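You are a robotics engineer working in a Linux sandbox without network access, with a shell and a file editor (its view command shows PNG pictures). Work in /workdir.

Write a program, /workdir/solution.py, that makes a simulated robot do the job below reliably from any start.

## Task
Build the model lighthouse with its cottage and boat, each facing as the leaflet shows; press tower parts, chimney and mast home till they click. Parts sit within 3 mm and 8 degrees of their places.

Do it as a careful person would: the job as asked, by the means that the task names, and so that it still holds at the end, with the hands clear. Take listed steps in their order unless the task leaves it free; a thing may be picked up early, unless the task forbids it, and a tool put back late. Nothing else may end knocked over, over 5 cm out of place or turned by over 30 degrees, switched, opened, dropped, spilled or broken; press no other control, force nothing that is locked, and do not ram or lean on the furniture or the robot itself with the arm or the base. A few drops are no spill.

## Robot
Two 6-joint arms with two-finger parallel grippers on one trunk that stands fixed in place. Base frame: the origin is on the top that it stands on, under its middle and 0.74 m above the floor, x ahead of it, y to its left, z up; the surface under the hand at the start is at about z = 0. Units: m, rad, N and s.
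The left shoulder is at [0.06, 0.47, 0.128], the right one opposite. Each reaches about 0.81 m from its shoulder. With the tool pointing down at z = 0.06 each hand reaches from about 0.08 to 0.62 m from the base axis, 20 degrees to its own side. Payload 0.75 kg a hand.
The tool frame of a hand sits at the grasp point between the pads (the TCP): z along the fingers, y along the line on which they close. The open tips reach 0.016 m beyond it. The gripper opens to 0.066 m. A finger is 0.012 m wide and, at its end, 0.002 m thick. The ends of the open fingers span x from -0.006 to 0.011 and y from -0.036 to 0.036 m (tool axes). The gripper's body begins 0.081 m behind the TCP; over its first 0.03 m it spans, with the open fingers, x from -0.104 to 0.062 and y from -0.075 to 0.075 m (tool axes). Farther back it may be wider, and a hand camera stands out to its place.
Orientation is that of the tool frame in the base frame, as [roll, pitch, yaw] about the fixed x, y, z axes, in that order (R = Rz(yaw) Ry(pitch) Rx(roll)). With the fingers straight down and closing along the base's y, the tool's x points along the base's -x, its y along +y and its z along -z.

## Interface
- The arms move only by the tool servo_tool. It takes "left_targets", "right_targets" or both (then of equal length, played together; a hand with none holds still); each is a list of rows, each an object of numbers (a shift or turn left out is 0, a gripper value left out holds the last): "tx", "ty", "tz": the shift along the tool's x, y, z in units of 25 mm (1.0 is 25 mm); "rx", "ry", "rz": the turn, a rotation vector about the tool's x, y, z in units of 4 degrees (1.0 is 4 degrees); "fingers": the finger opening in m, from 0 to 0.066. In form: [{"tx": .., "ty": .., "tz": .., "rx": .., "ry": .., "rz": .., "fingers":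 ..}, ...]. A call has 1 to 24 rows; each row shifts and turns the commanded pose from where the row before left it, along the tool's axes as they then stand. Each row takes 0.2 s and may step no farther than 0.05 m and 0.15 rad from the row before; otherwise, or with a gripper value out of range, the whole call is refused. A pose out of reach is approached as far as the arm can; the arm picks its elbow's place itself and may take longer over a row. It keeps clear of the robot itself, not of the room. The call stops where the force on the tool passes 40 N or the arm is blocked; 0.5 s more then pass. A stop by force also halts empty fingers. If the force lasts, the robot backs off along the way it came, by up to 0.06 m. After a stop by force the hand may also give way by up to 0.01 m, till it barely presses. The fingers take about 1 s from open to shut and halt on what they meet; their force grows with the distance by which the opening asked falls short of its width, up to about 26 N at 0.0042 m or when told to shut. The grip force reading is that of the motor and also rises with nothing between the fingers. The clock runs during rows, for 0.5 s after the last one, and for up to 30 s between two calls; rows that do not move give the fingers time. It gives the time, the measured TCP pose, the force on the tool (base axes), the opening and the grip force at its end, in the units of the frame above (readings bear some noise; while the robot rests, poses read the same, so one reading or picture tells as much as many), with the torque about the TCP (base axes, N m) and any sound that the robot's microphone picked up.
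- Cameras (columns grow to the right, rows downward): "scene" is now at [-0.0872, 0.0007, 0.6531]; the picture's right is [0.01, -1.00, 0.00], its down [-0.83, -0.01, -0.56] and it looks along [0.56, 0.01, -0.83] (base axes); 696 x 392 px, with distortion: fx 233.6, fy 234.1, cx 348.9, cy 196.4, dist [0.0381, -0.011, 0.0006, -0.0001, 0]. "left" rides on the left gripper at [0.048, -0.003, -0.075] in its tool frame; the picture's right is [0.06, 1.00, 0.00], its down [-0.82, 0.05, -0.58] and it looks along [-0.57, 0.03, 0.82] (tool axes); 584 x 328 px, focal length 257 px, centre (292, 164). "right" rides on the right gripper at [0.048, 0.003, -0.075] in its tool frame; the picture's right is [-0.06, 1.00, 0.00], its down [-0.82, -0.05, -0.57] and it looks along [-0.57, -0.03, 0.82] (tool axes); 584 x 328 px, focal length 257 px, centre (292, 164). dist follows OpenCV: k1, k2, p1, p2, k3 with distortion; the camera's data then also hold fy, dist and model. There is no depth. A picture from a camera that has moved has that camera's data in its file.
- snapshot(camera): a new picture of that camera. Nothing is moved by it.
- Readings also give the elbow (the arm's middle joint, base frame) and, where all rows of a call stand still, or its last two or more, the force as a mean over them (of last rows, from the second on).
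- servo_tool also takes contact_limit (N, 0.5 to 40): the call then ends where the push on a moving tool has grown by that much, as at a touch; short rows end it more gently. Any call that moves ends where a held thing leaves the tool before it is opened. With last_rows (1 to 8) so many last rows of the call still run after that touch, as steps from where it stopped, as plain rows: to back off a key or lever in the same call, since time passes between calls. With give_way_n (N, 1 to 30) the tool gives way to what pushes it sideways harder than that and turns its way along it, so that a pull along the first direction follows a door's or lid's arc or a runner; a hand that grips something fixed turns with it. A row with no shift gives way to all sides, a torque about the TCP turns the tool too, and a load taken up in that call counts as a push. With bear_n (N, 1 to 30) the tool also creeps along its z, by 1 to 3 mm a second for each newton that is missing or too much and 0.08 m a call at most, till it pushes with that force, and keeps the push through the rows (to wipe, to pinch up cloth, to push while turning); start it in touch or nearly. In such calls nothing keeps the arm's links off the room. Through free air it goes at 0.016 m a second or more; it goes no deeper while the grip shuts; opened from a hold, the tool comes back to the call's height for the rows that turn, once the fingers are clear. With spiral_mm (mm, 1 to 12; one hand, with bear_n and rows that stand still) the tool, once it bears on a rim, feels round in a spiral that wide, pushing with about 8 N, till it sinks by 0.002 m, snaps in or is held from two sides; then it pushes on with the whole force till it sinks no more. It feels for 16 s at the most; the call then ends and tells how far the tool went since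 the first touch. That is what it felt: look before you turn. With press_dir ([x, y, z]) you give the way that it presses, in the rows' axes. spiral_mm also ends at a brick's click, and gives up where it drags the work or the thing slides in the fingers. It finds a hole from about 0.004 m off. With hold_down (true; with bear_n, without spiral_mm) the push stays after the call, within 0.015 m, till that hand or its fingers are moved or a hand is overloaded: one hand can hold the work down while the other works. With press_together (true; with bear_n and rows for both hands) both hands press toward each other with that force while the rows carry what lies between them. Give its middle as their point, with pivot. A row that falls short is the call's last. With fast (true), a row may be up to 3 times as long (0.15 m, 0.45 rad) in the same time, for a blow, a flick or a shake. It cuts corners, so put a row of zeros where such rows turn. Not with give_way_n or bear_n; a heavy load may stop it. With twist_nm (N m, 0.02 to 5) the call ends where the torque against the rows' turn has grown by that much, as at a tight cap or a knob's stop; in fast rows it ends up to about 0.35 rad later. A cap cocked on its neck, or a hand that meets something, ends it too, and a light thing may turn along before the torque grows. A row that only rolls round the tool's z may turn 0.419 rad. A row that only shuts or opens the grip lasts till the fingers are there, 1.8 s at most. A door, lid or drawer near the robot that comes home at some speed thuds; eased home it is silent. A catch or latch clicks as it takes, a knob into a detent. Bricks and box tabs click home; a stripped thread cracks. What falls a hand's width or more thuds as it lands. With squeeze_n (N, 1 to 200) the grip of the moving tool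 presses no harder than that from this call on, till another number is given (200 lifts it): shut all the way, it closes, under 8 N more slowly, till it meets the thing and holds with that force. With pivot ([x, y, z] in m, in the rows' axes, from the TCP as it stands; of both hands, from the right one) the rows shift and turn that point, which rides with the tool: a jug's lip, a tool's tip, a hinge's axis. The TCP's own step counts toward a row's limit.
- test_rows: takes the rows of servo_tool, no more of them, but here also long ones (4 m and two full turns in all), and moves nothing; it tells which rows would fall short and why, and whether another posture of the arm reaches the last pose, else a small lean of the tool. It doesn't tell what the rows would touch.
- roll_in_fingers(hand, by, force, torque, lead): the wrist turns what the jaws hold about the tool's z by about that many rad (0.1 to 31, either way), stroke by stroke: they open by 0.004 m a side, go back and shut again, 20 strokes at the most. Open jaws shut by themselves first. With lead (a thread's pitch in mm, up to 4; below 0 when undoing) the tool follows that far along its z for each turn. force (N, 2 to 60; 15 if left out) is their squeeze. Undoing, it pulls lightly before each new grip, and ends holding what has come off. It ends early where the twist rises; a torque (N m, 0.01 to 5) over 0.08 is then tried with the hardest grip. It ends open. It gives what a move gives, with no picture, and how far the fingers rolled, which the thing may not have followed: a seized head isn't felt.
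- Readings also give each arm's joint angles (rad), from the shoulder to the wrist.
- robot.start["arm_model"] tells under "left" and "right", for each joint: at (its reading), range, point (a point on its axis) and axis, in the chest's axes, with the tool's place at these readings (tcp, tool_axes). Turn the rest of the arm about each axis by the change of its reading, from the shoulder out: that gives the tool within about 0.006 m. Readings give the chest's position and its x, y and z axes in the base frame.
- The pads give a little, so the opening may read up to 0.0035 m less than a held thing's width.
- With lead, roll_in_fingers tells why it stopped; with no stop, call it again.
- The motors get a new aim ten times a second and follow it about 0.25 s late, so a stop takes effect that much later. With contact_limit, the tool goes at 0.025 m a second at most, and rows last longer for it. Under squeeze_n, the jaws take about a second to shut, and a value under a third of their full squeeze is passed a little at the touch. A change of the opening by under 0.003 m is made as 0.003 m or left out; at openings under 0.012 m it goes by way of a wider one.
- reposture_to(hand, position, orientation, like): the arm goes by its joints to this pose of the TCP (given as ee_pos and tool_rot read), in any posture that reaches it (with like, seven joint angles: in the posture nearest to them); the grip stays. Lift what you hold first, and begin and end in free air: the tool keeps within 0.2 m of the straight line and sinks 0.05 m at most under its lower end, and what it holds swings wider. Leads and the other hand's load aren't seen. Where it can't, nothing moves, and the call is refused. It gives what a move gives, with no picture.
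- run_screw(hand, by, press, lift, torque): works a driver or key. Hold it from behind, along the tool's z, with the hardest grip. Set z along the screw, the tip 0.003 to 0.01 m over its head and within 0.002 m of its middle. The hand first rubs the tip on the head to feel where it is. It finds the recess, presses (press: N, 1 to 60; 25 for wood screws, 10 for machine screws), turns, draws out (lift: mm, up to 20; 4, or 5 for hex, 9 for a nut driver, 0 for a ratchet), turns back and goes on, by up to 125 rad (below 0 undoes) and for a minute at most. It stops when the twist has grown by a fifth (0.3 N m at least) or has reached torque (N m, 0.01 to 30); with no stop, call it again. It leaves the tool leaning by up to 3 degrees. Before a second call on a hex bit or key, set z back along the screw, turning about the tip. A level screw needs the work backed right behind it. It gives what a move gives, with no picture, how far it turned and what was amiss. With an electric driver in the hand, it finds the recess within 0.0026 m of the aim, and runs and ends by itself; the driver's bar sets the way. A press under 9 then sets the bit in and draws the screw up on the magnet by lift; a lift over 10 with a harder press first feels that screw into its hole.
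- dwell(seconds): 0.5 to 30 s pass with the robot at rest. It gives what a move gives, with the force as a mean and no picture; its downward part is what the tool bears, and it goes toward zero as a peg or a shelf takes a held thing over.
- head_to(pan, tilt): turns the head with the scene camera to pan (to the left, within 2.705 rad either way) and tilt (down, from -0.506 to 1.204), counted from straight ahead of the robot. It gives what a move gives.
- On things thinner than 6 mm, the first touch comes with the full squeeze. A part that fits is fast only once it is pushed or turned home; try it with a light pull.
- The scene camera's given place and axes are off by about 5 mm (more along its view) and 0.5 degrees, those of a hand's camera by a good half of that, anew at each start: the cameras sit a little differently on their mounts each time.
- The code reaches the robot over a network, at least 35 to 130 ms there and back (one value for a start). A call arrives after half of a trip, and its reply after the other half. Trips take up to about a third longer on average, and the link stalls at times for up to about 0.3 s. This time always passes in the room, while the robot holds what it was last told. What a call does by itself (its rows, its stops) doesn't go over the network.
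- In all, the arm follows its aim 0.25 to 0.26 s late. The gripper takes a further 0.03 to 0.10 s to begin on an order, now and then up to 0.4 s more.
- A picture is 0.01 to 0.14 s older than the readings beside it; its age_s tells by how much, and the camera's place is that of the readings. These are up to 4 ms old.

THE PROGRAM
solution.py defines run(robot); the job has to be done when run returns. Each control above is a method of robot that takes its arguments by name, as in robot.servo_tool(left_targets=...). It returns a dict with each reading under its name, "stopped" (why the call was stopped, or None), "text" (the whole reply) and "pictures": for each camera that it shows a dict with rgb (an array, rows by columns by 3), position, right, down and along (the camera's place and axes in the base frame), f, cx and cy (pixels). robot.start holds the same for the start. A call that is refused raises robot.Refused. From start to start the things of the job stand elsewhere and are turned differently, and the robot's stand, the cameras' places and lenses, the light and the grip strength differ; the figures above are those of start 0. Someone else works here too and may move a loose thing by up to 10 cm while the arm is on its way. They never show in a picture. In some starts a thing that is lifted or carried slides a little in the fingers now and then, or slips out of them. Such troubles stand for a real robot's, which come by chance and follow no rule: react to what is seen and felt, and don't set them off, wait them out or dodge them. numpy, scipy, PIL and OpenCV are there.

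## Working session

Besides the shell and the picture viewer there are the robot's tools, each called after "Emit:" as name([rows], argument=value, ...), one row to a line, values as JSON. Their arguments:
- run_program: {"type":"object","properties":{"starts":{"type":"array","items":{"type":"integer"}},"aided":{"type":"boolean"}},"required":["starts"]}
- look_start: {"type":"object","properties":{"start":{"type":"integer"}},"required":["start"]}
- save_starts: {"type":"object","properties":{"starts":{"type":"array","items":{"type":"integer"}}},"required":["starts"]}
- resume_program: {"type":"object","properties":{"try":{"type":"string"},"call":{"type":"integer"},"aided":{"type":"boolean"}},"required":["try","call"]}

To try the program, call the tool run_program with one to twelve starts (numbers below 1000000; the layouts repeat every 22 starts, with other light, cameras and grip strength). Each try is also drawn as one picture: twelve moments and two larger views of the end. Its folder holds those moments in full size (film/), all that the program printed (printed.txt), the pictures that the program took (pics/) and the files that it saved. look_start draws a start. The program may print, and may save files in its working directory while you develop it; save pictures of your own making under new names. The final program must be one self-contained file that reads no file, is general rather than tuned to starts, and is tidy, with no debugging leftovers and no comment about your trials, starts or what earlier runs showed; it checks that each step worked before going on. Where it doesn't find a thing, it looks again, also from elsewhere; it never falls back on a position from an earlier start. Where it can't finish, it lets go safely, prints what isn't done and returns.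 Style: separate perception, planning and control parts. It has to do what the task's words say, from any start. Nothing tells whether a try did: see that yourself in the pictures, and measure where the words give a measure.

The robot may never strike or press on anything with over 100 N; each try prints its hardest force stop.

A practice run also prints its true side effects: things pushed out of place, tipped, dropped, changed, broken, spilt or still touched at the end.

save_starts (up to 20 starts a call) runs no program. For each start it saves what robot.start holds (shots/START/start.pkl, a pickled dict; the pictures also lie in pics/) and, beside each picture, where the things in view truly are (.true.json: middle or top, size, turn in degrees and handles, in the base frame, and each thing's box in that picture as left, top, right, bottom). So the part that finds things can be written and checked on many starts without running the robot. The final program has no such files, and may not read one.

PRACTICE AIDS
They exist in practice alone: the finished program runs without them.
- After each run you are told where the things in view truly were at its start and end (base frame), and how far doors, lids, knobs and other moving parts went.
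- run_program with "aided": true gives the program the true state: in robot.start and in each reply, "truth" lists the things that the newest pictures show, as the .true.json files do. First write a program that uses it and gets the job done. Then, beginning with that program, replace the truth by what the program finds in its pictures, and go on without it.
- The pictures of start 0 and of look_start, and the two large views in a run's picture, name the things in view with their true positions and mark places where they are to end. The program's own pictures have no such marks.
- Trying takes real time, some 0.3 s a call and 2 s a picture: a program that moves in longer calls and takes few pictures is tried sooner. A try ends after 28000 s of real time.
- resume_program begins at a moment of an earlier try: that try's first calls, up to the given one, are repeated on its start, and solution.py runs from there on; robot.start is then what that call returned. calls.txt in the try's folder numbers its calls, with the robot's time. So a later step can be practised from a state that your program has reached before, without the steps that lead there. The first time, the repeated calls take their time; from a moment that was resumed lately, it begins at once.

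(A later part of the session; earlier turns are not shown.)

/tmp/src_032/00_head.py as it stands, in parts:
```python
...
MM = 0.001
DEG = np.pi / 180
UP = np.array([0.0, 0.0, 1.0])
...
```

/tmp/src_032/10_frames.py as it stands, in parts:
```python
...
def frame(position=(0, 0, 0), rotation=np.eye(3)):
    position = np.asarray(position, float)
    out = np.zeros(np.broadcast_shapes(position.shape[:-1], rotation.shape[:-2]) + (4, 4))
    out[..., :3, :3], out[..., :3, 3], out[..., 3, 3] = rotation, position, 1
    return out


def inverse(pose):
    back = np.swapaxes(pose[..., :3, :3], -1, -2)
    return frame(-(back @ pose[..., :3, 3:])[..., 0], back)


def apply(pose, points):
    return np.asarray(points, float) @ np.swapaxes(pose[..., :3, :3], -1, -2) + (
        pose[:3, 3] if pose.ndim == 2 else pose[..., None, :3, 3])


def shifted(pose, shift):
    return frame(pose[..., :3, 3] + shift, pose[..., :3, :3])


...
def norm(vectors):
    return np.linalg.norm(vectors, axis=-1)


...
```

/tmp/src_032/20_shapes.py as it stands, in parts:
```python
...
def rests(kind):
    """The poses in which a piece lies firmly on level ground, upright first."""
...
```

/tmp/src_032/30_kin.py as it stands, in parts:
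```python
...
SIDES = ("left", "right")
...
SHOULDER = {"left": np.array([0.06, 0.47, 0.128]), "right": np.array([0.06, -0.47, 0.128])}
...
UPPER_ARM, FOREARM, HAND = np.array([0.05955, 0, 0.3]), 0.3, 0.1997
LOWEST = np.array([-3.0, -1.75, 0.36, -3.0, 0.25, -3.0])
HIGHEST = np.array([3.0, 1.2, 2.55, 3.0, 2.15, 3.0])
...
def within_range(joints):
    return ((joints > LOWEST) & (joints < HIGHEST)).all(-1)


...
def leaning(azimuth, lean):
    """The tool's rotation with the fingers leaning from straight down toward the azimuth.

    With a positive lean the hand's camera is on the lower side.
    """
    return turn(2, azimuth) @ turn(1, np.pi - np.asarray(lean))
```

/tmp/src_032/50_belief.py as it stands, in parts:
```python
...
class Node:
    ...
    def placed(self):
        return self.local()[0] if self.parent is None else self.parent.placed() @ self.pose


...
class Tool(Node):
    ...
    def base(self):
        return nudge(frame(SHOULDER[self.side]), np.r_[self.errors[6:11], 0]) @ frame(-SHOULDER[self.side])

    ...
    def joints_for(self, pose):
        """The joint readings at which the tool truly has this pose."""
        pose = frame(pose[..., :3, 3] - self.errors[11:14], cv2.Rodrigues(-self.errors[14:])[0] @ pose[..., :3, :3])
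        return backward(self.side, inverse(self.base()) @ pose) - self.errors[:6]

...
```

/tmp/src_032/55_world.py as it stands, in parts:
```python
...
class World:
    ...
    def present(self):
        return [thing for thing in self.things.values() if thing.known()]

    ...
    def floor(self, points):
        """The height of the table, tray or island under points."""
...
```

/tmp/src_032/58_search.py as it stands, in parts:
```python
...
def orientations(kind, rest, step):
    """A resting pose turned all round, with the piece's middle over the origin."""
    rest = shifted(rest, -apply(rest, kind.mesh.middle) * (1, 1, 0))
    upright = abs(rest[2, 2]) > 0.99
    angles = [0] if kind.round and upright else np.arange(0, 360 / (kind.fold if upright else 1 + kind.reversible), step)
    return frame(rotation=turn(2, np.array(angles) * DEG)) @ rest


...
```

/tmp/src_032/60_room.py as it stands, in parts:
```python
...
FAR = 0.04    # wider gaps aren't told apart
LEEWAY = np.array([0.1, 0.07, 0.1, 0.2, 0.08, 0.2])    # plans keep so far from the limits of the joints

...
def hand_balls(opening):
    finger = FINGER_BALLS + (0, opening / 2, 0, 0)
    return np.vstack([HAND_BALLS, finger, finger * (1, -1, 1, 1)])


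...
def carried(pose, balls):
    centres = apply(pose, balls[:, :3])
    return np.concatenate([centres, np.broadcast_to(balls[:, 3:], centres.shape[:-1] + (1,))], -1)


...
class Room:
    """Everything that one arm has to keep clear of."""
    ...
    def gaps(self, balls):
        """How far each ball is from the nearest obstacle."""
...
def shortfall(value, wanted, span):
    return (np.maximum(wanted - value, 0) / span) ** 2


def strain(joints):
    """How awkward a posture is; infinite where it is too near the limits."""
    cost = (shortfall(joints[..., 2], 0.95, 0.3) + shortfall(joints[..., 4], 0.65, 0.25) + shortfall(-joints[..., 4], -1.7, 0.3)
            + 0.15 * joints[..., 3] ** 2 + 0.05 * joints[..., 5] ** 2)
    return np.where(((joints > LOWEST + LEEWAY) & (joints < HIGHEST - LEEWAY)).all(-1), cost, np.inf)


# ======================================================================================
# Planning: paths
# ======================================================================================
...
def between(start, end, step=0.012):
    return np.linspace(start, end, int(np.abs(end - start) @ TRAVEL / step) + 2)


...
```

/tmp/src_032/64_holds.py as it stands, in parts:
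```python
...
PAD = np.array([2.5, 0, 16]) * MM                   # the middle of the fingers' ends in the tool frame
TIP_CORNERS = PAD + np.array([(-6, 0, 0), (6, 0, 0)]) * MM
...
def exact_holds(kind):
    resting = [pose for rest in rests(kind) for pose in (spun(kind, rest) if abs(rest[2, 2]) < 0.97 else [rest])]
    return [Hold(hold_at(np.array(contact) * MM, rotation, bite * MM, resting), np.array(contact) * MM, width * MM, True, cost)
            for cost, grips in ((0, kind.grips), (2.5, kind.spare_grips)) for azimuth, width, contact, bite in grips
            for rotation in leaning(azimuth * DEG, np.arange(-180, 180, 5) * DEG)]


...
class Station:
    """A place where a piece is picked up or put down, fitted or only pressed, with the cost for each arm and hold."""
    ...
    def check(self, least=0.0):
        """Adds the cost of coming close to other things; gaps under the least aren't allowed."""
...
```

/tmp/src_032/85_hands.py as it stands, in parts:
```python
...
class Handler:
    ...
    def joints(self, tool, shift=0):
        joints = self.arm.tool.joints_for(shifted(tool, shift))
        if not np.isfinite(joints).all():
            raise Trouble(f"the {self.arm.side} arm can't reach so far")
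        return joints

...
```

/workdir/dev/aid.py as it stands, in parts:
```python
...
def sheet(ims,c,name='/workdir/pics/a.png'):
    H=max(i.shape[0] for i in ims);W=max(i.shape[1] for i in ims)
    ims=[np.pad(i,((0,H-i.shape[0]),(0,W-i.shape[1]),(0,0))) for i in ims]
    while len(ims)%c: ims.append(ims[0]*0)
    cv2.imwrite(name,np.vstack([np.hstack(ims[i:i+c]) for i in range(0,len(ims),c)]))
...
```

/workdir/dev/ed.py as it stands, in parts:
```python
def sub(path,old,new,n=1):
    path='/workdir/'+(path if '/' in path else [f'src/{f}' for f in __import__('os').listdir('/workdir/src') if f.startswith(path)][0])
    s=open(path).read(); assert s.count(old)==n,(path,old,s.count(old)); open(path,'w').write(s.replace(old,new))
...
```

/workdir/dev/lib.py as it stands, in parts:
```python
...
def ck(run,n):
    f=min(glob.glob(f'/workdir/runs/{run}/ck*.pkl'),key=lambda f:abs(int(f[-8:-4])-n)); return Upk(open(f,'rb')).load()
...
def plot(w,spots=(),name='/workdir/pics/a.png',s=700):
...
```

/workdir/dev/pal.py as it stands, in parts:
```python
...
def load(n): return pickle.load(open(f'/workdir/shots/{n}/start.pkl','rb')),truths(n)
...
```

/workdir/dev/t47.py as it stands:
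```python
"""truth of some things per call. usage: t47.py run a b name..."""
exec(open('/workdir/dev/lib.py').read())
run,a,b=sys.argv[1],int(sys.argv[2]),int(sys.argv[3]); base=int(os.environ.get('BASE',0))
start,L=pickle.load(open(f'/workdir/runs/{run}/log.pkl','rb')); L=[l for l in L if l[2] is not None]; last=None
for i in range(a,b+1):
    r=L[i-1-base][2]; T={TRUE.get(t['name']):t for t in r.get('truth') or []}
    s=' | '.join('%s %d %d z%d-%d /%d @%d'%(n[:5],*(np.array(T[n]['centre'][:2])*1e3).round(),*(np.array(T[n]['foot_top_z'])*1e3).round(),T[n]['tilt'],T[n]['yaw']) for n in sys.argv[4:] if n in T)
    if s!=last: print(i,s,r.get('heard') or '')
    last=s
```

```bash
cd /workdir && cat src/40_vision.py src/30_kin.py
```

```text
# ======================================================================================
# Perception: pictures
# ======================================================================================

WORKSPACE = np.array([(0.43, 0), (0.37, 0.62)])    # the middle and the half sizes of the ground that the arms work on
SHOWING_THROUGH = 0.6    # so much of the edges of a clear body is plain to see


class View:
    """One picture, with the pose of its camera and the bodies (mesh, pose) that are expected in it."""

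    def __init__(self, picture):
        rgb = np.asarray(picture["rgb"])
        self.focal, self.centre = picture["f"], np.array([picture["cx"], picture["cy"]]) - 0.5
        if "dist" in picture:
            lens = np.array([[self.focal, 0, self.centre[0]], [0, picture["fy"], self.centre[1]], [0, 0, 1]])
            ideal = lens.copy()
            ideal[1, 1] = self.focal
            rgb = cv2.undistort(rgb, lens, np.array(picture["dist"], float), None, ideal)
        self.image = cv2.GaussianBlur(rgb.astype("f4"), (0, 0), 0.6)
        self.size = np.array(rgb.shape[1::-1])
        axes = np.c_[picture["right"], picture["down"], picture["along"]]
        self.pose = frame(picture["position"], Rotation.from_matrix(axes).as_matrix())
        self.usable = np.pad(np.ones(self.size[::-1] - 6, bool), 3)
        self.maps = {}

    def project(self, seen):
        """Pixels of points in the camera's frame."""
        return seen[..., :2] / np.maximum(seen[..., 2:], 1e-4) * self.focal + self.centre

    def pixels(self, points):
        return self.project(apply(inverse(self.pose), points))

    def rays(self, pixels):
        return np.concatenate([(pixels - self.centre) / self.focal, np.ones_like(pixels[..., :1])], -1)

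    def lookup(self, table, pixels):
        index = np.clip(np.rint(pixels), 0, self.size - 1).astype(int)
        return table[index[..., 1], index[..., 0]]

    def colours(self, pixels):
        pixels = pixels.astype("f4")
        return cv2.remap(self.image, pixels[..., 0], pixels[..., 1], cv2.INTER_LINEAR, borderMode=cv2.BORDER_REPLICATE)

    def slopes(self):
        """For each of eight directions, how clear an edge runs across it at each pixel (0 to 1)."""
        if "slopes" not in self.maps:
            smooth = cv2.GaussianBlur(self.image, (0, 0), 0.8)
            across, down = (cv2.Sobel(smooth, -1, *order) / 8 for order in ((1, 0), (0, 1)))
            sizes = np.array([contrast(across * np.float32(np.cos(a)) + down * np.float32(np.sin(a)), smooth)
                              for a in np.arange(8) * np.pi / 8])
            clear = np.tanh(sizes / 0.07) * (sizes / (sizes.max(0) + 1e-6)) ** 3 * self.usable
            self.maps["slopes"] = np.moveaxis(clear, 0, -1).astype("f4")
        return self.maps["slopes"]

    def ground(self, pixels):
        """Where the rays of pixels meet the table's plane."""
        rays = self.rays(pixels) @ self.pose[:3, :3].T
        return self.pose[:3, 3] - rays * (self.pose[2, 3] / np.minimum(rays[..., 2:], -1e-3))

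    def tones(self):
        """The picture in the palette's terms, balanced so that the table and the trays have their usual colours."""
        if "tones" not in self.maps:
            logs = np.log(self.image + 8)
            tones = np.stack([logs[..., 0] - logs[..., 1], logs[..., 2] - logs[..., 1], logs.mean(-1)], -1)
            pixels = np.mgrid[:self.size[0]:4, :self.size[1]:4].reshape(2, -1).T
            pixels = pixels[in_workspace(self.ground(pixels)) & self.lookup(self.usable, pixels)]
            offsets = np.vstack([self.lookup(tones, pixels) - PALETTE[name][:3] for name in ("table", "tray")])
            cast = np.zeros(3)
            for width in (2, 1.5, 1, 1):
                weights = np.exp(-0.5 * (((offsets - cast) / (0.05, 0.05, 0.3) / width) ** 2).sum(1))
                cast = weights @ offsets / (weights.sum() + 5)
            self.maps["tones"] = (tones - cast).astype("f4")
        return self.maps["tones"]

    def likeness(self):
        """For each material and pixel, how much more the pixel looks like it than like the bare ground (0 to 1)."""
        if "likeness" not in self.maps:
            odds = np.array([likelihood(self.tones(), material) for material in range(len(MATERIALS))], "f4")
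            ground = odds[:3].sum(0) - odds * (np.arange(len(odds)) < 3)[:, None, None]
            self.maps["likeness"] = (odds / (odds + ground + 1e-6)).astype("f2")
        return self.maps["likeness"]

    def cover(self, clouds, margin=0):
        """The pixels inside the convex hulls of clouds of points."""
        covered = np.zeros(self.usable.shape, "u1")
        for cloud in clouds:
            seen = apply(inverse(self.pose), cloud)
            if seen[:, 2].max() > 0.02:
                pixels = self.project(np.c_[seen[:, :2], np.maximum(seen[:, 2], 0.005)])
                cv2.fillConvexPoly(covered, cv2.convexHull(np.rint(pixels).astype("i4")), 1)
        return cv2.dilate(covered, np.ones((2 * margin + 1,) * 2, "u1")) > 0

    def cast(self, bodies, pixels):
        """Depth, index of the body and material that each pixel shows."""
        rays, to_camera = self.rays(pixels), inverse(self.pose)
        depth, which, paint = np.full(len(rays), 9.0), np.full(len(rays), -1), np.zeros(len(rays), int)
        for index, (mesh, pose) in enumerate(bodies):
            corners, chosen = apply(to_camera @ pose, mesh.corners), np.arange(len(rays))
            if corners[:, 2].min() > 0.005:
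                box = self.project(corners)
                chosen = np.flatnonzero(((pixels >= box.min(0)) & (pixels <= box.max(0))).all(1))
            if not len(chosen) or corners[:, 2].max() < 0.005:
                continue
            facing = np.flatnonzero((mesh.normals @ (to_camera @ pose)[:3, :3].T * corners[mesh.faces[:, 0]]).sum(1) < 0)
            if not len(facing):
                continue
            triangles = corners[mesh.faces[facing].T]
            walls = np.cross(triangles, np.roll(triangles, -1, 0))
            sides = rays[chosen] @ np.swapaxes(walls, 1, 2)
            volume = (walls[0] * triangles[2]).sum(1)
            hits = np.where(sides.max(0) <= 0, volume / np.minimum(sides.sum(0), -1e-20), 9.0)
            first, nearest = hits.argmin(1), hits.min(1)
            nearer = nearest < depth[chosen]
            hit = chosen[nearer]
            depth[hit], which[hit], paint[hit] = nearest[nearer], index, mesh.paint[facing[first[nearer]]]
        return depth, which, paint

    def outline(self, bodies, most=160):
        """Points on the visible edges of the first body, or None."""
        mesh, pose = bodies[0]
        relative = inverse(self.pose) @ pose
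        corners = apply(relative, mesh.corners)
        facing = ((mesh.normals @ relative[:3, :3].T * corners[mesh.faces[:, 0]]).sum(1) < 0)[mesh.sides]
        shown = np.flatnonzero(((facing[:, 0] != facing[:, 1]) | (mesh.crease & (facing[:, 0] | mesh.clear)))
                               & (corners[mesh.edges][..., 2].max(1) > 0.02))
        if not len(shown):
            return None
        start, end = corners[mesh.edges[shown].T]
        lengths = norm(np.cross(unit(start), unit(end))) * self.focal
        total = np.r_[0, np.cumsum(lengths)]
        gap = np.clip(total[-1] / most / 1.5, 1.5, 9)
        marks = np.arange(gap / 2, total[-1], gap)
        edge = np.searchsorted(total, marks) - 1
        points = start[edge] + (end - start)[edge] * ((marks - total[edge]) / lengths[edge])[:, None]
        inside = (points[:, 2] > 0.02) & self.lookup(self.usable, self.project(points))
        points, edge = points[inside], edge[inside]
        pixels = self.project(points)
        normals = unit(self.project(points + unit(end - start)[edge] * 1e-4) - pixels)[:, ::-1] * (-1, 1)
        depth, which, paint = (found.reshape(3, -1) for found in self.cast(
            bodies, np.vstack([pixels, pixels - 1.2 * normals, pixels + 1.2 * normals])))
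        sharp = (np.abs(depth[1] - depth[2]) > 0.006) | facing[shown[edge]].all(1)
        distinct = (paint[1] != paint[2]) | (sharp & (not mesh.soft))
        keep = (depth[0] > points[:, 2] - 0.0008) & (which[1:] == 0).any(0) & distinct
        if mesh.clear:
            keep = self.cast(bodies[1:], pixels)[0] > points[:, 2] - 0.0008
        keep[keep] = ~repeats(pixels[keep], normals[keep], gap)
        if keep.sum() < 8:
            return None
        off = np.abs(depth[1:] - points[:, 2])
        flip = (which[1] != 0) | ((which[2] == 0) & (off[1] < off[0]))
        return Outline(apply(inverse(relative), points[keep]), np.where(flip[:, None], -normals, normals)[keep],
                       mesh.turned[shown[edge]][keep], gap * keep.sum() / total[-1] * (1 + 2 * mesh.soft), gap)

    def find_edges(self, pixels, outline, reach):
        """For each pixel, how far along its normal the edge lies in the picture, and how clear it is."""
        steps = np.arange(-reach - 1, reach + 1.01, 0.5)
        line = pixels[:, None] + outline.normals[:, None] * steps[:, None]
        along = outline.normals[:, None, ::-1] * (1, -1)
        colours = (self.colours(line) + self.colours(line + along) + self.colours(line - along)) / 3
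        strength = contrast(colours[:, 2:] - colours[:, :-2], colours[:, 1:-1])
        peak = ((strength[:, 1:-1] >= strength[:, :-2]) & (strength[:, 1:-1] > strength[:, 2:])
                & self.lookup(self.usable, line[:, 2:-2]))
        steps = steps[2:-2]
        merit = peak * np.tanh(strength[:, 1:-1] / 0.25) * np.exp(-0.5 * (steps / (0.7 * reach)) ** 2)
        best, rows = merit.argmax(1), np.arange(len(pixels))
        before, top, after = (strength[rows, best + k] for k in range(3))
        offsets = steps[best] + 0.25 * (before - after) / np.minimum(before - 2 * top + after, -1e-6)
        weights = (merit.max(1) > 0) * np.clip((top - 0.03) / 0.1, 0, 1)
        return np.where(weights > 0, offsets, 0), weights

    def sensitivity(self, pose, outline, direction=None):
        """How far an outline's pixels move along their normals, or a given direction, when the body's pose is nudged."""
        normals = outline.normals if direction is None else np.tile(direction, (len(outline.points), 1))
        arms, axis = outline.points @ pose[:3, :3].T, pose[:3, 2]
        seen = apply(inverse(self.pose), arms + pose[:3, 3])
        push = np.c_[normals, -(normals * seen[:, :2]).sum(1) / seen[:, 2]] * self.focal / seen[:, 2:]
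        push = push @ self.pose[:3, :3].T
        twist = np.cross(arms, push)
        return np.c_[push, twist - np.outer(twist @ axis * outline.turned, axis)]

    def bias(self, mesh, pose, outline):
        """The covariance of the error that all edges of one fit share, as they are blurred and drawn roughly."""
        middle = apply(pose, outline.points).mean(0)
        sight = middle - self.pose[:3, 3]
        distance, size = norm(sight), norm(outline.points - outline.points.mean(0)).mean()
        slip = 0.2 * distance / self.focal + (1 if mesh.soft else 0.1) * MM
        covariance = spread(slip, slip / size)
        covariance[:3, :3] += np.outer(sight, sight) * (slip / size) ** 2
        back = lever(pose[:3, 3] - middle)
        return back @ covariance @ back.T


def likelihood(tones, material):
    """How likely tones are for a material (an index, or one for each tone); the tails are heavy."""
    entry = np.array(list(PALETTE.values()), "f4")[material]
    distance = (((tones - entry[..., :3]) / entry[..., 3:]) ** 2).sum(-1)
    return (1 + distance / 8) ** -5.5 / entry[..., 3:].prod(-1)


def in_workspace(points):
    return (np.abs(points[..., :2] - WORKSPACE[0]) < WORKSPACE[1]).all(-1)


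def ground_grid(step):
    (x, y), (depth, width) = WORKSPACE
    return np.mgrid[x - depth:x + depth:step, y - width:y + width:step, 0:1].reshape(3, -1).T


def repeats(pixels, normals, gap):
    """Which points of an outline lie on a stretch of edge that an earlier point stands for."""
    offsets = pixels[:, None] - pixels
    across = np.abs((offsets * normals).sum(-1))
    along = np.abs((offsets * normals[:, ::-1] * (1, -1)).sum(-1))
    return np.tril((across < 1.5) & (along < 0.55 * gap) & (np.abs(normals @ normals.T) > 0.9), -1).any(1)


def contrast(change, colour):
    """The size of a change of colour relative to the brightness; a change of hue counts more than one of shade."""
    shade = (change * unit(colour + 12)).sum(-1) ** 2
    return np.sqrt(0.5 * shade + 4 * np.maximum((change ** 2).sum(-1) - shade, 0)) / (colour.mean(-1) + 30)


@dataclass
class Outline:
    points: np.ndarray      # in the body's frame
    normals: np.ndarray     # in the picture, outward
    turned: np.ndarray      # whether a point's edge stays where it is when the body turns about its axis
    share: float            # how much of the body's edges is in sight
    gap: float              # pixels from point to point


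@dataclass
class Fit:
    pose: np.ndarray
    information: np.ndarray
    quality: float
    outline: Outline


def interior(view, bodies, count=300):
    """A grid of the usable pixels that show the first body, with their materials and the area that each stands for."""
    box = view.pixels(apply(bodies[0][1], bodies[0][0].hull))
    low, high = np.clip(box.min(0), 0, view.size), np.clip(box.max(0), 0, view.size)
    step = max(np.sqrt(np.prod(high - low) / count), 1)
    pixels = np.mgrid[low[0]:high[0]:step, low[1]:high[1]:step].reshape(2, -1).T
    pixels = pixels[view.lookup(view.usable, pixels)]
    _, which, paint = view.cast(bodies, pixels)
    return pixels[which == 0], paint[which == 0], step ** 2


def colour_match(view, bodies):
    pixels, paint, _ = interior(view, bodies)
    index = np.clip(np.rint(pixels), 0, view.size - 1).astype(int)
    return view.likeness()[paint, index[:, 1], index[:, 0]].astype(float).sum() / (len(paint) + 1)


def refine(view, bodies, expected, prior, reaches=(5, 3.5, 2.5, 2)):
    """Fits the first body to the edges near it; prior is the covariance of its pose about the expected one."""
    (mesh, pose), others = bodies[0], list(bodies[1:])
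    stiffness = np.linalg.inv(prior)
    outline = None
    for stage, reach in enumerate(reaches):
        if stage % 2 == 0:
            outline = view.outline([(mesh, pose)] + others)
            if outline is None:
                return None
        pixels = view.pixels(apply(pose, outline.points))
        offsets, clear = view.find_edges(pixels, outline, reach)
        goals = (pixels * outline.normals).sum(1) + offsets
        for _ in range(3):
            misses = goals - (view.pixels(apply(pose, outline.points)) * outline.normals).sum(1)
            matrix = view.sensitivity(pose, outline)
            weights = clear / (1 + (misses / (0.3 * reach)) ** 2) * min(outline.gap / 3, 1.5)
            information = matrix.T @ (matrix * weights[:, None])
            pose = nudge(pose, np.linalg.solve(information + stiffness,
                                               matrix.T @ (weights * misses) + stiffness @ difference(expected, pose)))
    quality = np.mean(clear * np.exp(-0.5 * (misses / 0.9) ** 2)) / (SHOWING_THROUGH if mesh.clear else 1)
    return Fit(pose, information, float(quality), outline)


def slide(view, pose, outline, prior, span):
    """Slides the outline over the picture; gives the best score and the pose that goes with it."""
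    pick = np.linspace(0, len(outline.points) - 1, min(len(outline.points), 70)).astype(int)
    points, normals = outline.points[pick], outline.normals[pick]
    pixels = view.pixels(apply(pose, points))
    matrices = [view.sensitivity(pose, outline, axis)[pick] for axis in np.eye(2)]
    mean = np.array([matrix.mean(0) for matrix in matrices])
    blur = mean @ prior @ mean.T + np.eye(2)
    marks = np.arange(-span, span + 1, 2 if span > 12 else 1)
    shifts = np.stack(np.meshgrid(marks, marks), -1).reshape(-1, 2)
    distance = (shifts @ np.linalg.inv(blur) * shifts).sum(1)
    shifts, distance = shifts[distance < 16], distance[distance < 16]
    index = np.clip(np.rint(pixels).astype(int) + shifts[:, None], 0, view.size - 1)
    direction = np.rint(np.arctan2(normals[:, 1], normals[:, 0]) * 8 / np.pi).astype(int) % 8
    scores = view.slopes()[index[..., 1], index[..., 0], direction].mean(1) - 0.004 * distance
    best, matrix = scores.argmax(), np.vstack(matrices)
    step = np.linalg.solve(matrix.T @ matrix + np.linalg.inv(prior), matrix.T @ np.repeat(shifts[best], len(points)))
    return scores[best], nudge(pose, step)


def register(view, bodies, prior, outline):
    """Fits the first body, searching as widely as the prior asks."""
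    mesh, expected = bodies[0]
    matrix = view.sensitivity(expected, outline)
    doubt = np.sqrt(np.percentile((matrix @ prior * matrix).sum(1), 90))
    if doubt < 1.8:
        return refine(view, bodies, expected, prior)
    moves = np.array([view.sensitivity(expected, outline, axis) for axis in np.eye(2)])
    root = np.linalg.cholesky(prior)
    _, sizes, modes = np.linalg.svd((moves - moves.mean(1, keepdims=True)).reshape(-1, 6) @ root, full_matrices=False)
    counts = np.minimum(np.rint(sizes[:2] / np.sqrt(len(matrix)) / 1.5), 4).astype(int)
    trials = []
    for a in np.linspace(-2, 2, 2 * counts[0] + 1) * (counts[0] > 0):
        for b in np.linspace(-2, 2, 2 * counts[1] + 1) * (counts[1] > 0):
            if a * a + b * b < 6:
                pose = nudge(expected, root @ (a * modes[0] + b * modes[1]))
                trials.append(slide(view, pose, outline, prior, int(min(3.5 * doubt + 2, 70))))
    trials.sort(key=lambda trial: -trial[0])
    fits = [refine(view, [(mesh, pose)] + list(bodies[1:]), expected, prior) for _, pose in trials[:3] + [(0, expected)]]
    return max(filter(None, fits), key=lambda fit: fit.quality - 0.01 * surprise(difference(fit.pose, expected), prior), default=None)
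# ======================================================================================
# Geometry: arms
# ======================================================================================

SIDES = ("left", "right")
OTHER = {"left": "right", "right": "left"}
SHOULDER = {"left": np.array([0.06, 0.47, 0.128]), "right": np.array([0.06, -0.47, 0.128])}
SENSE = {"left": -1, "right": 1}
UPPER_ARM, FOREARM, HAND = np.array([0.05955, 0, 0.3]), 0.3, 0.1997
LOWEST = np.array([-3.0, -1.75, 0.36, -3.0, 0.25, -3.0])
HIGHEST = np.array([3.0, 1.2, 2.55, 3.0, 2.15, 3.0])
WIDE_OPEN = 0.066


def links(side, joints):
    """The frames of the upper arm, the forearm and the tool at these joint angles."""
    q = np.moveaxis(np.asarray(joints, float), -1, 0)
    sense = SENSE[side]
    upper = turn(2, sense * q[0]) @ turn(1, q[1])
    elbow = SHOULDER[side] + upper @ UPPER_ARM
    fore = upper @ turn(1, q[2]) @ turn(2, sense * q[3])
    hand = fore @ turn(1, q[4]) @ turn(2, sense * q[5])
    tcp = elbow + FOREARM * fore[..., 2] + HAND * hand[..., 2]
    return frame(SHOULDER[side], upper), frame(elbow, fore), frame(tcp, hand)


def forward(side, joints):
    return links(side, joints)[2]


def backward(side, tool):
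    """The joint angles that put the tool there; NaN where it is out of reach."""
    wrist = tool[..., :3, 3] - HAND * tool[..., :3, 2] - SHOULDER[side]
    upper, crook = norm(UPPER_ARM), np.arctan2(UPPER_ARM[0], UPPER_ARM[2])
    cosine = (norm(wrist) ** 2 - upper ** 2 - FOREARM ** 2) / (2 * upper * FOREARM)
    bend = np.where(np.abs(cosine) < 1, np.arccos(np.clip(cosine, -1, 1)), np.nan)
    waist = np.arctan2(wrist[..., 1], wrist[..., 0])
    shoulder = (np.arctan2(norm(wrist[..., :2]), wrist[..., 2]) - crook
                - np.arctan2(FOREARM * np.sin(bend), upper + FOREARM * np.cos(bend)))
    rest = turn(1, -shoulder - bend - crook) @ turn(2, -waist) @ tool[..., :3, :3]
    sense = SENSE[side]
    return np.stack([sense * waist, shoulder, bend + crook,
                     sense * np.arctan2(rest[..., 1, 2], rest[..., 0, 2]),
                     np.arccos(np.clip(rest[..., 2, 2], -1, 1)),
                     sense * np.arctan2(rest[..., 2, 1], -rest[..., 2, 0])], -1)


def within_range(joints):
    return ((joints > LOWEST) & (joints < HIGHEST)).all(-1)


def jacobian(side, joints):
    """How the tool shifts and turns with each joint."""
    upper, fore, tool = links(side, joints)
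    sense, wrist = SENSE[side], tool[..., :3, 3] - HAND * tool[..., :3, 2]
    axes = np.stack(np.broadcast_arrays(sense * UP, upper[..., :3, 1], upper[..., :3, 1], sense * fore[..., :3, 2],
                                        fore[..., :3, 1], sense * tool[..., :3, 2]), -2)
    points = np.stack([upper[..., :3, 3]] * 2 + [fore[..., :3, 3]] + [wrist] * 3, -2)
    return np.swapaxes(np.concatenate([np.cross(axes, tool[..., None, :3, 3] - points), axes], -1), -1, -2)


def leaning(azimuth, lean):
    """The tool's rotation with the fingers leaning from straight down toward the azimuth.

    With a positive lean the hand's camera is on the lower side.
    """
    return turn(2, azimuth) @ turn(1, np.pi - np.asarray(lean))
```

```bash
cd /workdir && cat dev/lib.py dev/t48.py dev/x5.py dev/x9.py dev/t16.py; sed -n '/^class Thing/,$p' src/50_belief.py
```

```text
"""loads src/*.py for offline work"""
import sys,glob,pickle,json,time,os
for _f in sorted(glob.glob('/workdir/src/*.py')): exec(compile(open(_f).read(),_f,'exec'))
exec(compile(open('/workdir/dev/aid.py').read(),'/workdir/dev/aid.py','exec'))
class Upk(pickle.Unpickler):
    def persistent_load(s,p):
        a,b=p.split(':'); return KINDS[b] if a=='kind' else None if a=='robot' else globals()[b]
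def ck(run,n):
    f=min(glob.glob(f'/workdir/runs/{run}/ck*.pkl'),key=lambda f:abs(int(f[-8:-4])-n)); return Upk(open(f,'rb')).load()
def lean_of(T): return np.degrees(np.arctan2(-T[...,2,0],-T[...,2,2]))
def describe(st):
    out=''
    for ph in range(2):
        for side in SIDES:
            c=st.costs[side]; ok=np.isfinite(c)
            if ok.any(): i=c.argmin(); out+=' %s %s n%d best %.0f lean %d az %d%s;'%('chk' if ph else 'ik',side[0],ok.sum(),c[i],lean_of(st.tools[i]),np.degrees(heading(st.tools[i]))+180,'' if st.holds[st.hold[i]].exact else ' pinch')
        if not ph: st.check()
    return out
def plot(w,spots=(),name='/workdir/pics/a.png',s=700):
    g=w.ground; X,Y=np.mgrid[0.9:0.0:-1/s,0.75:-0.75:-1/s]; P=np.c_[X.ravel(),Y.ravel(),0*X.ravel()]
    im=np.where(g.firm(P,0)[:,None],np.where((g.room[g.cells(P)]==0)[:,None],(200,120,120),(200,220,240)),(90,90,90)).reshape(*X.shape,3).astype('u1')
    px=lambda p:np.c_[(0.75-p[:,1])*s,(0.9-p[:,0])*s].astype('i4')
    for t in w.present(): cv2.polylines(im,[cv2.convexHull(px(apply(t.placed(),t.kind.mesh.hull)))],True,(0,0,0),1)
    for sh in SHOULDER.values():
        for r in(.65,.72): cv2.circle(im,tuple(px(sh[None])[0].tolist()),int(r*s),(0,160,0),1)
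    for i,p in enumerate(spots): c=tuple(px(p[None])[0].tolist()); cv2.circle(im,c,3,(0,0,255),-1); cv2.putText(im,str(i),c,0,.4,(0,0,255),1)
    return im
exec(open('/workdir/dev/lib.py').read())
ims=[]
for a in sys.argv[1:]:
    run,n,name=a.split(':'); job=ck(run,int(n)); w=job.world; th=w.things[name]; k=th.kind; H=exact_holds(k)+pinches(k,th.placed())
    print(a,'from',th.placed()[:3,3],describe(Station(w,th,H,th.placed()))); print(' seat',describe(Station(w,th,H,w.seat(k),True)))
    sp=free_spots(w,th); ims.append(plot(w,sp))
    for i,p in enumerate(sp):
        c=np.full(2,np.inf)
        if max(norm((p-SHOULDER[s])[:2]) for s in SIDES)>.75: continue
        for P in orientations(k,rests(k)[0],30):
            st=Station(w,th,H,shifted(P,p)); st.check(); c=np.minimum(c,[st.costs[s].min(initial=np.inf) for s in SIDES])
        print('  ',i,p,c.round(1))
sheet(ims,1)
CAP=2200; CAP_S=12000
exec(open('/workdir/dev/x_trace.py').read())
RESUME=('029_start3',336); CAP=800; CAP_S=1800
def FIX(job):
    job.pressed=set(); job.world.pops=0
exec(open('/workdir/dev/x_trace.py').read())
from t17 import *
def chain(w,k,seat):
    th=w.things[k.name]; out=''
    for i in range(6):
        m=plan_move(w,th); out+='*'*(m.thing is not th)+(m.side[0].upper() if m.hold.exact else m.side[0])+"'"*(m.hold.exact and m.hold.cost>0)
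        if i==0: q=w.tools[m.side].joints_for(m.source@m.hold.tool); out='(%d e%.2f)'%(lean_of(m.source@m.hold.tool),q[2])*bool(q[2]<.7)+out
        if m.final: return out,m
        w.put(m.thing.name,m.thing.kind,m.target,spread(MM,DEG))
    raise Trouble
for n in map(int,sys.argv[1:]):
    w,T=setup(n); out=[]
    for k in PARTS:
        seat=seat_of(w,k)
        if k.name in T and (os.environ.get('ALL') or PARTS.index(k)>8):
            t=time.time()
            try:
                c,m=chain(w,k,seat); q=w.tools[m.side].joints_for(m.target@m.hold.tool)
                out.append('%s %s%d'%(k.name[:4]+k.name[-8:-5]*(' ' in k.name),c,round(lean_of(m.target@m.hold.tool)))+' e%.2f'%q[2]*bool(q[2]<.7)+' r%.1f'%q[3]*bool(abs(q[3])>1)+' %.0fs'%(time.time()-t)*(time.time()-t>9))
            except Trouble as e: out.append(k.name+' FAIL')
        w.belief.attach(w.put(k.name,k,seat,spread(MM,DEG)),w.things[k.on],spread(0,0))
    print(n,' | '.join(out),flush=True)
class Thing(Node):
    def __init__(self, belief, name, kind, pose, covariance):
        super().__init__(belief, pose, covariance)
        self.name, self.kind = name, kind
        self.lost = False        # it isn't where it was
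        self.examined = False    # how it lies and faces has been seen from close by
        self.suspect = False     # it was left at its place, but not as it should be
        self.home = False        # it has been seen to sit in its place

    def known(self):
        return not self.lost and (not isinstance(self.parent, Thing) or self.parent.known())

    def middle(self):
        return apply(self.placed(), self.kind.mesh.middle)

    def upright(self):
        return self.placed()[2, 2] > 0.97


class Tool(Node):
    """Where an arm's tool truly is: its readings corrected by joint offsets, a shifted and tilted base,
    and a small local error that fades as the arm moves on."""

    PRIOR = np.diag(np.r_[np.array([1.5, 1.2, 1.5, 4.5, 3, 3]) * DEG, [7 * MM] * 3, [0.5 * DEG] * 2] ** 2)
    LOCAL = spread(0.6 * MM, 0.15 * DEG)

    def __init__(self, belief, side, joints):
        self.belief, self.side, self.joints, self.parent = belief, side, joints, None
        self.errors = np.zeros(17)
        belief.enrol(self, np.pad(self.PRIOR, (0, 6)) + np.pad(self.LOCAL, (11, 0)))

    def correct(self, change):
        self.errors = self.errors + change

    def base(self):
        return nudge(frame(SHOULDER[self.side]), np.r_[self.errors[6:11], 0]) @ frame(-SHOULDER[self.side])

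    def links_at(self, joints):
        base = self.base()
        upper, fore, tool = (base @ link for link in links(self.side, joints + self.errors[:6]))
        return upper, fore, frame(tool[..., :3, 3] + self.errors[11:14], cv2.Rodrigues(self.errors[14:])[0] @ tool[..., :3, :3])

    def at(self, joints):
        return self.links_at(joints)[2]

    def joints_for(self, pose):
        """The joint readings at which the tool truly has this pose."""
        pose = frame(pose[..., :3, 3] - self.errors[11:14], cv2.Rodrigues(-self.errors[14:])[0] @ pose[..., :3, :3])
        return backward(self.side, inverse(self.base()) @ pose) - self.errors[:6]

    def local(self):
        pose = self.at(self.joints)
        return pose, np.c_[jacobian(self.side, self.joints + self.errors[:6]),
                           lever(pose[:3, 3] - SHOULDER[self.side])[:, :5], np.eye(6)]

    def note(self, joints):
        """Takes a new reading."""
        kept = np.exp(-norm((joints - self.joints) * (1, 1, 1, 0.4, 0.6, 0.3)) / 0.4)
        slots, covariance = slice(self.slots.stop - 6, self.slots.stop), self.belief.covariance
        self.joints = joints
        self.errors[11:] *= kept
        covariance[slots] *= kept
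        covariance[:, slots] *= kept
        covariance[slots, slots] += (1 - kept ** 2) * self.LOCAL
```

```bash
cd /workdir && cat > dev/t49.py <<'E'
exec(open('/workdir/dev/lib.py').read())
job=ck('032_start4',1516); w=job.world; th=w.things['chimney']; k=th.kind
print(th.placed().round(3)); 
for s in SIDES: print(s,(w.tools[s].errors*np.r_[[1/DEG]*6,[1000]*3,[1/DEG]*2,[1000]*3,[1/DEG]*3]).round(1))
print([(t.name,t.placed()[:3,3].round(3).tolist()) for t in w.present()])
st=pickle.load(open(glob.glob('/workdir/shots/0/start.pkl')[0],'rb'))
for j in st['arm_model']['left']['joints'] if 'joints' in st['arm_model']['left'] else [st['arm_model']['left']]: print(j)
room=Room(w,without=[th])
for s in SIDES:
    p=apply(th.placed(),np.array(k.grips[0][2])*MM); az=np.arctan2(*(p-SHOULDER[s])[1::-1])
    for lean in (45,50,53,56,59,62):
        R=leaning(az,lean*DEG); T=frame(p-R@(PAD-UP*3*MM),R)
        wr=apply(inverse(w.tools[s].base()),T[:3,3]-HAND*T[:3,2])-SHOULDER[s]
        q=w.tools[s].joints_for(T); g=room.gaps(carried(T,hand_balls(0.028)))
        print(s,lean,'wrist %.4f'%norm(wr),q.round(2),'gap %.1f ball %d'%(g.min()*1000,g.argmin()),'tip z %.1f'%(apply(T,TIP_CORNERS)[:,2].min()*1000))
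E
python3 dev/t49.py; python3 dev/t47.py 032_start4 1 3 chimney mast | head; grep -n "chimney" runs/032_start4/printed.txt | head -5
```

```text
[[ 0.    -0.608 -0.794  0.719]
 [-0.    -0.794  0.608  0.061]
 [-1.    -0.    -0.     0.006]
 [ 0.     0.     0.     1.   ]]
left [ 0.5  0.1 -0.3 -1.2  0.3 -0.4  4.5  1.   2.5  0.2  0.1 -0.   0.   0.   0.   0.   0. ]
right [-0.9  0.2 -0.4  2.2  1.2  0.9  4.  -3.   2.5  0.1  0.2 -0.2  0.1 -0.1 -0.   0.   0. ]
[('leaflet', [0.211, -0.085, 0.0]), ('island', [0.449, -0.046, 0.001]), ('first tray', [0.546, 0.23, -0.001]), ('second tray', [0.544, -0.36, -0.001]), ('chimney', [0.719, 0.061, 0.006]), ('cottage', [0.482, -0.074, 0.031]), ('dome', [0.471, 0.019, 0.251]), ('wide white ring', [0.47, 0.019, 0.103]), ('wide red ring', [0.47, 0.019, 0.068]), ('narrow white ring', [0.471, 0.019, 0.172]), ('roof', [0.482, -0.074, 0.058]), ('narrow red ring', [0.47, 0.019, 0.137]), ('boat', [0.575, 0.306, 0.005]), ('foot', [0.471, 0.019, 0.031]), ('wheelhouse', [0.469, 0.257, 0.004]), ('beacon', [0.471, 0.019, 0.22]), ('glass', [0.471, 0.019, 0.22]), ('gallery', [0.471, 0.019, 0.206]), ('mast', [0.651, 0.16, 0.004]), ('holder', [0.644, -0.361, 0.005]), ('peg', [0.645, 0.16, 0.005])]
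{'at': [0.93846, 0.44907, 0.0, 0.97442, 0.00087, 1.73573, 0.93288], 'range': [[-3.05433, 3.05433], [-1.81514, 1.22173], [0.0, 0.0], [0.03491, 3.10669], [-3.05433, 3.05433], [-1.8326, 2.19911], [-3.05433, 3.05433]], 'point': [[0.06, 0.47, -0.048], [0.06, 0.47, 0.0], [0.06, 0.47, 0.0], [0.1687, 0.3217, 0.2444], [0.2856, 0.1621, 0.2738], [0.3441, 0.0823, 0.2885], [0.3429, 0.0837, 0.1838]], 'axis': [[0.0, 0.0, -1.0], [0.8067, 0.591, 0.0], [0.0, 0.0, 0.0], [0.8067, 0.591, 0.0], [-0.5846, 0.7979, -0.1468], [0.8068, 0.5909, -0.0009], [0.0112, -0.0137, 0.9998]], 'slides': [False, False, False, False, False, False, False], 'tcp': [0.3419, 0.085, 0.0888], 'tool_axes': [[-0.9999, 0.005, 0.0104], [0.0051, 0.9999, 0.0137], [-0.0104, 0.0137, -0.9999]]}
left 45 wrist 0.6153 [0.55  nan  nan  nan  nan  nan] gap 0.4 ball 10 tip z -0.0
left 50 wrist 0.6022 [0.55 1.23 0.42 0.02 0.6  0.02] gap -5.7 ball 8 tip z -0.2
left 53 wrist 0.5950 [0.55 1.17 0.58 0.01 0.46 0.02] gap -10.8 ball 8 tip z -0.3
left 56 wrist 0.5884 [0.55 1.14 0.68 0.01 0.34 0.02] gap -15.2 ball 8 tip z -0.3
left 59 wrist 0.5824 [0.55 1.11 0.76 0.01 0.23 0.03] gap -17.7 ball 8 tip z -0.4
left 62 wrist 0.5771 [ 0.55  1.1   0.82 -0.01  0.13  0.04] gap -19.3 ball 8 tip z -0.4
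right 45 wrist 0.6949 [0.71  nan  nan  nan  nan  nan] gap 0.4 ball 10 tip z -0.0
right 50 wrist 0.6818 [0.71  nan  nan  nan  nan  nan] gap 0.2 ball 10 tip z -0.2
right 53 wrist 0.6747 [0.71  nan  nan  nan  nan  nan] gap 0.1 ball 10 tip z -0.3
right 56 wrist 0.6681 [0.71  nan  nan  nan  nan  nan] gap 0.1 ball 10 tip z -0.3
right 59 wrist 0.6621 [0.71  nan  nan  nan  nan  nan] gap 0.0 ball 10 tip z -0.4
right 62 wrist 0.6568 [0.71  nan  nan  nan  nan  nan] gap -3.7 ball 4 tip z -0.4
1 chimn 708 67 z0-13 /90 @-155 | mast 640 160 z4-68 /0 @90 
4:Trying again: no arm can bring the chimney to its place
5:Trying again: no arm can bring the chimney to its place
6:Trying again: no arm can bring the chimney to its place
7:Trying again: no arm can bring the chimney to its place
8:Trying again: no arm can bring the chimney to its place
```

```bash
cd /workdir && PYTHONPATH=dev python3 - <<'E'
from ed import *
sub('60','LEEWAY = np.array([0.1, 0.07, 0.1, 0.2, 0.08, 0.2])    # plans keep so far from the limits of the joints','LEEWAY = np.array([0.1, 0.07, 0.1, 0.2, 0.08, 0.2])    # plans keep so far from the limits of the joints if they can')
between('60','def strain(joints):','# ======================================================================================\n# Planning: paths','''def strain(joints):
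    """How awkward a posture is; infinite where it is beyond the limits."""
    cost = (shortfall(joints[..., 2], 0.95, 0.3) + shortfall(joints[..., 4], 0.65, 0.25) + shortfall(-joints[..., 4], -1.7, 0.3)
            + 0.15 * joints[..., 3] ** 2 + 0.05 * joints[..., 5] ** 2
            + shortfall(np.minimum(joints - LOWEST, HIGHEST - joints), LEEWAY, LEEWAY / 5).sum(-1))
    return np.where(within_range(joints), cost, np.inf)


''')
E
cat dev/ed.py; sed -n '/^def strain/,/^TRAVEL/p' src/60_room.py
cat > dev/t50.py <<'E'
exec(open('/workdir/dev/lib.py').read())
ims=[]
for a in sys.argv[1:]:
    run,n,name=a.split(':'); job=ck(run,int(n)); w=job.world; th=w.things[name]; k=th.kind; H=exact_holds(k)
    im=plot(w,[],s=1400); s=1400
    for x in np.arange(.26,.72,.02):
      for y in np.arange(-.2,.21,.02):
        p=np.array([x,y,0.]); p[2]=w.floor(p[None])[0]
        if max(norm((p-SHOULDER[s_])[:2]) for s_ in SIDES)>.78: continue
        best=np.inf
        for P in orientations(k,rests(k)[0],30):
            st=Station(w,th,H,shifted(P,p)); st.check(); best=min(best,sum(st.costs[s_].min(initial=np.inf) for s_ in SIDES))
        c=(int((.75-y)*s),int((.9-x)*s))
        cv2.putText(im,'%.0f'%best if np.isfinite(best) else '.',(c[0]-6,c[1]+4),0,.4,(0,0,255),1)
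    ims.append(im[200:1100,600:1500])
sheet(ims,len(ims))
E
time python3 dev/t50.py 032_start9:1541:wheelhouse
```

```text
def sub(path,old,new,n=1):
    path='/workdir/'+(path if '/' in path else [f'src/{f}' for f in __import__('os').listdir('/workdir/src') if f.startswith(path)][0])
    s=open(path).read(); assert s.count(old)==n,(path,old,s.count(old)); open(path,'w').write(s.replace(old,new))
def between(path,start,end,new):
    path='/workdir/'+(path if '/' in path else [f'src/{f}' for f in __import__('os').listdir('/workdir/src') if f.startswith(path)][0])
    s=open(path).read(); assert s.count(start)==1,(start,s.count(start)); a=s.index(start); b=len(s) if end is None else s.index(end,a+1); open(path,'w').write(s[:a]+new+s[b:])
def strain(joints):
    """How awkward a posture is; infinite where it is beyond the limits."""
    cost = (shortfall(joints[..., 2], 0.95, 0.3) + shortfall(joints[..., 4], 0.65, 0.25) + shortfall(-joints[..., 4], -1.7, 0.3)
            + 0.15 * joints[..., 3] ** 2 + 0.05 * joints[..., 5] ** 2
            + shortfall(np.minimum(joints - LOWEST, HIGHEST - joints), LEEWAY, LEEWAY / 5).sum(-1))
    return np.where(within_range(joints), cost, np.inf)


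# ======================================================================================
# Planning: paths
# ======================================================================================

TRAVEL = np.array([0.5, 0.5, 0.4, 0.2, 0.2, 0.1])    # about so far the hand moves with each radian of a joint
real	0m58.256s
user	0m58.196s
sys	0m0.220s
```

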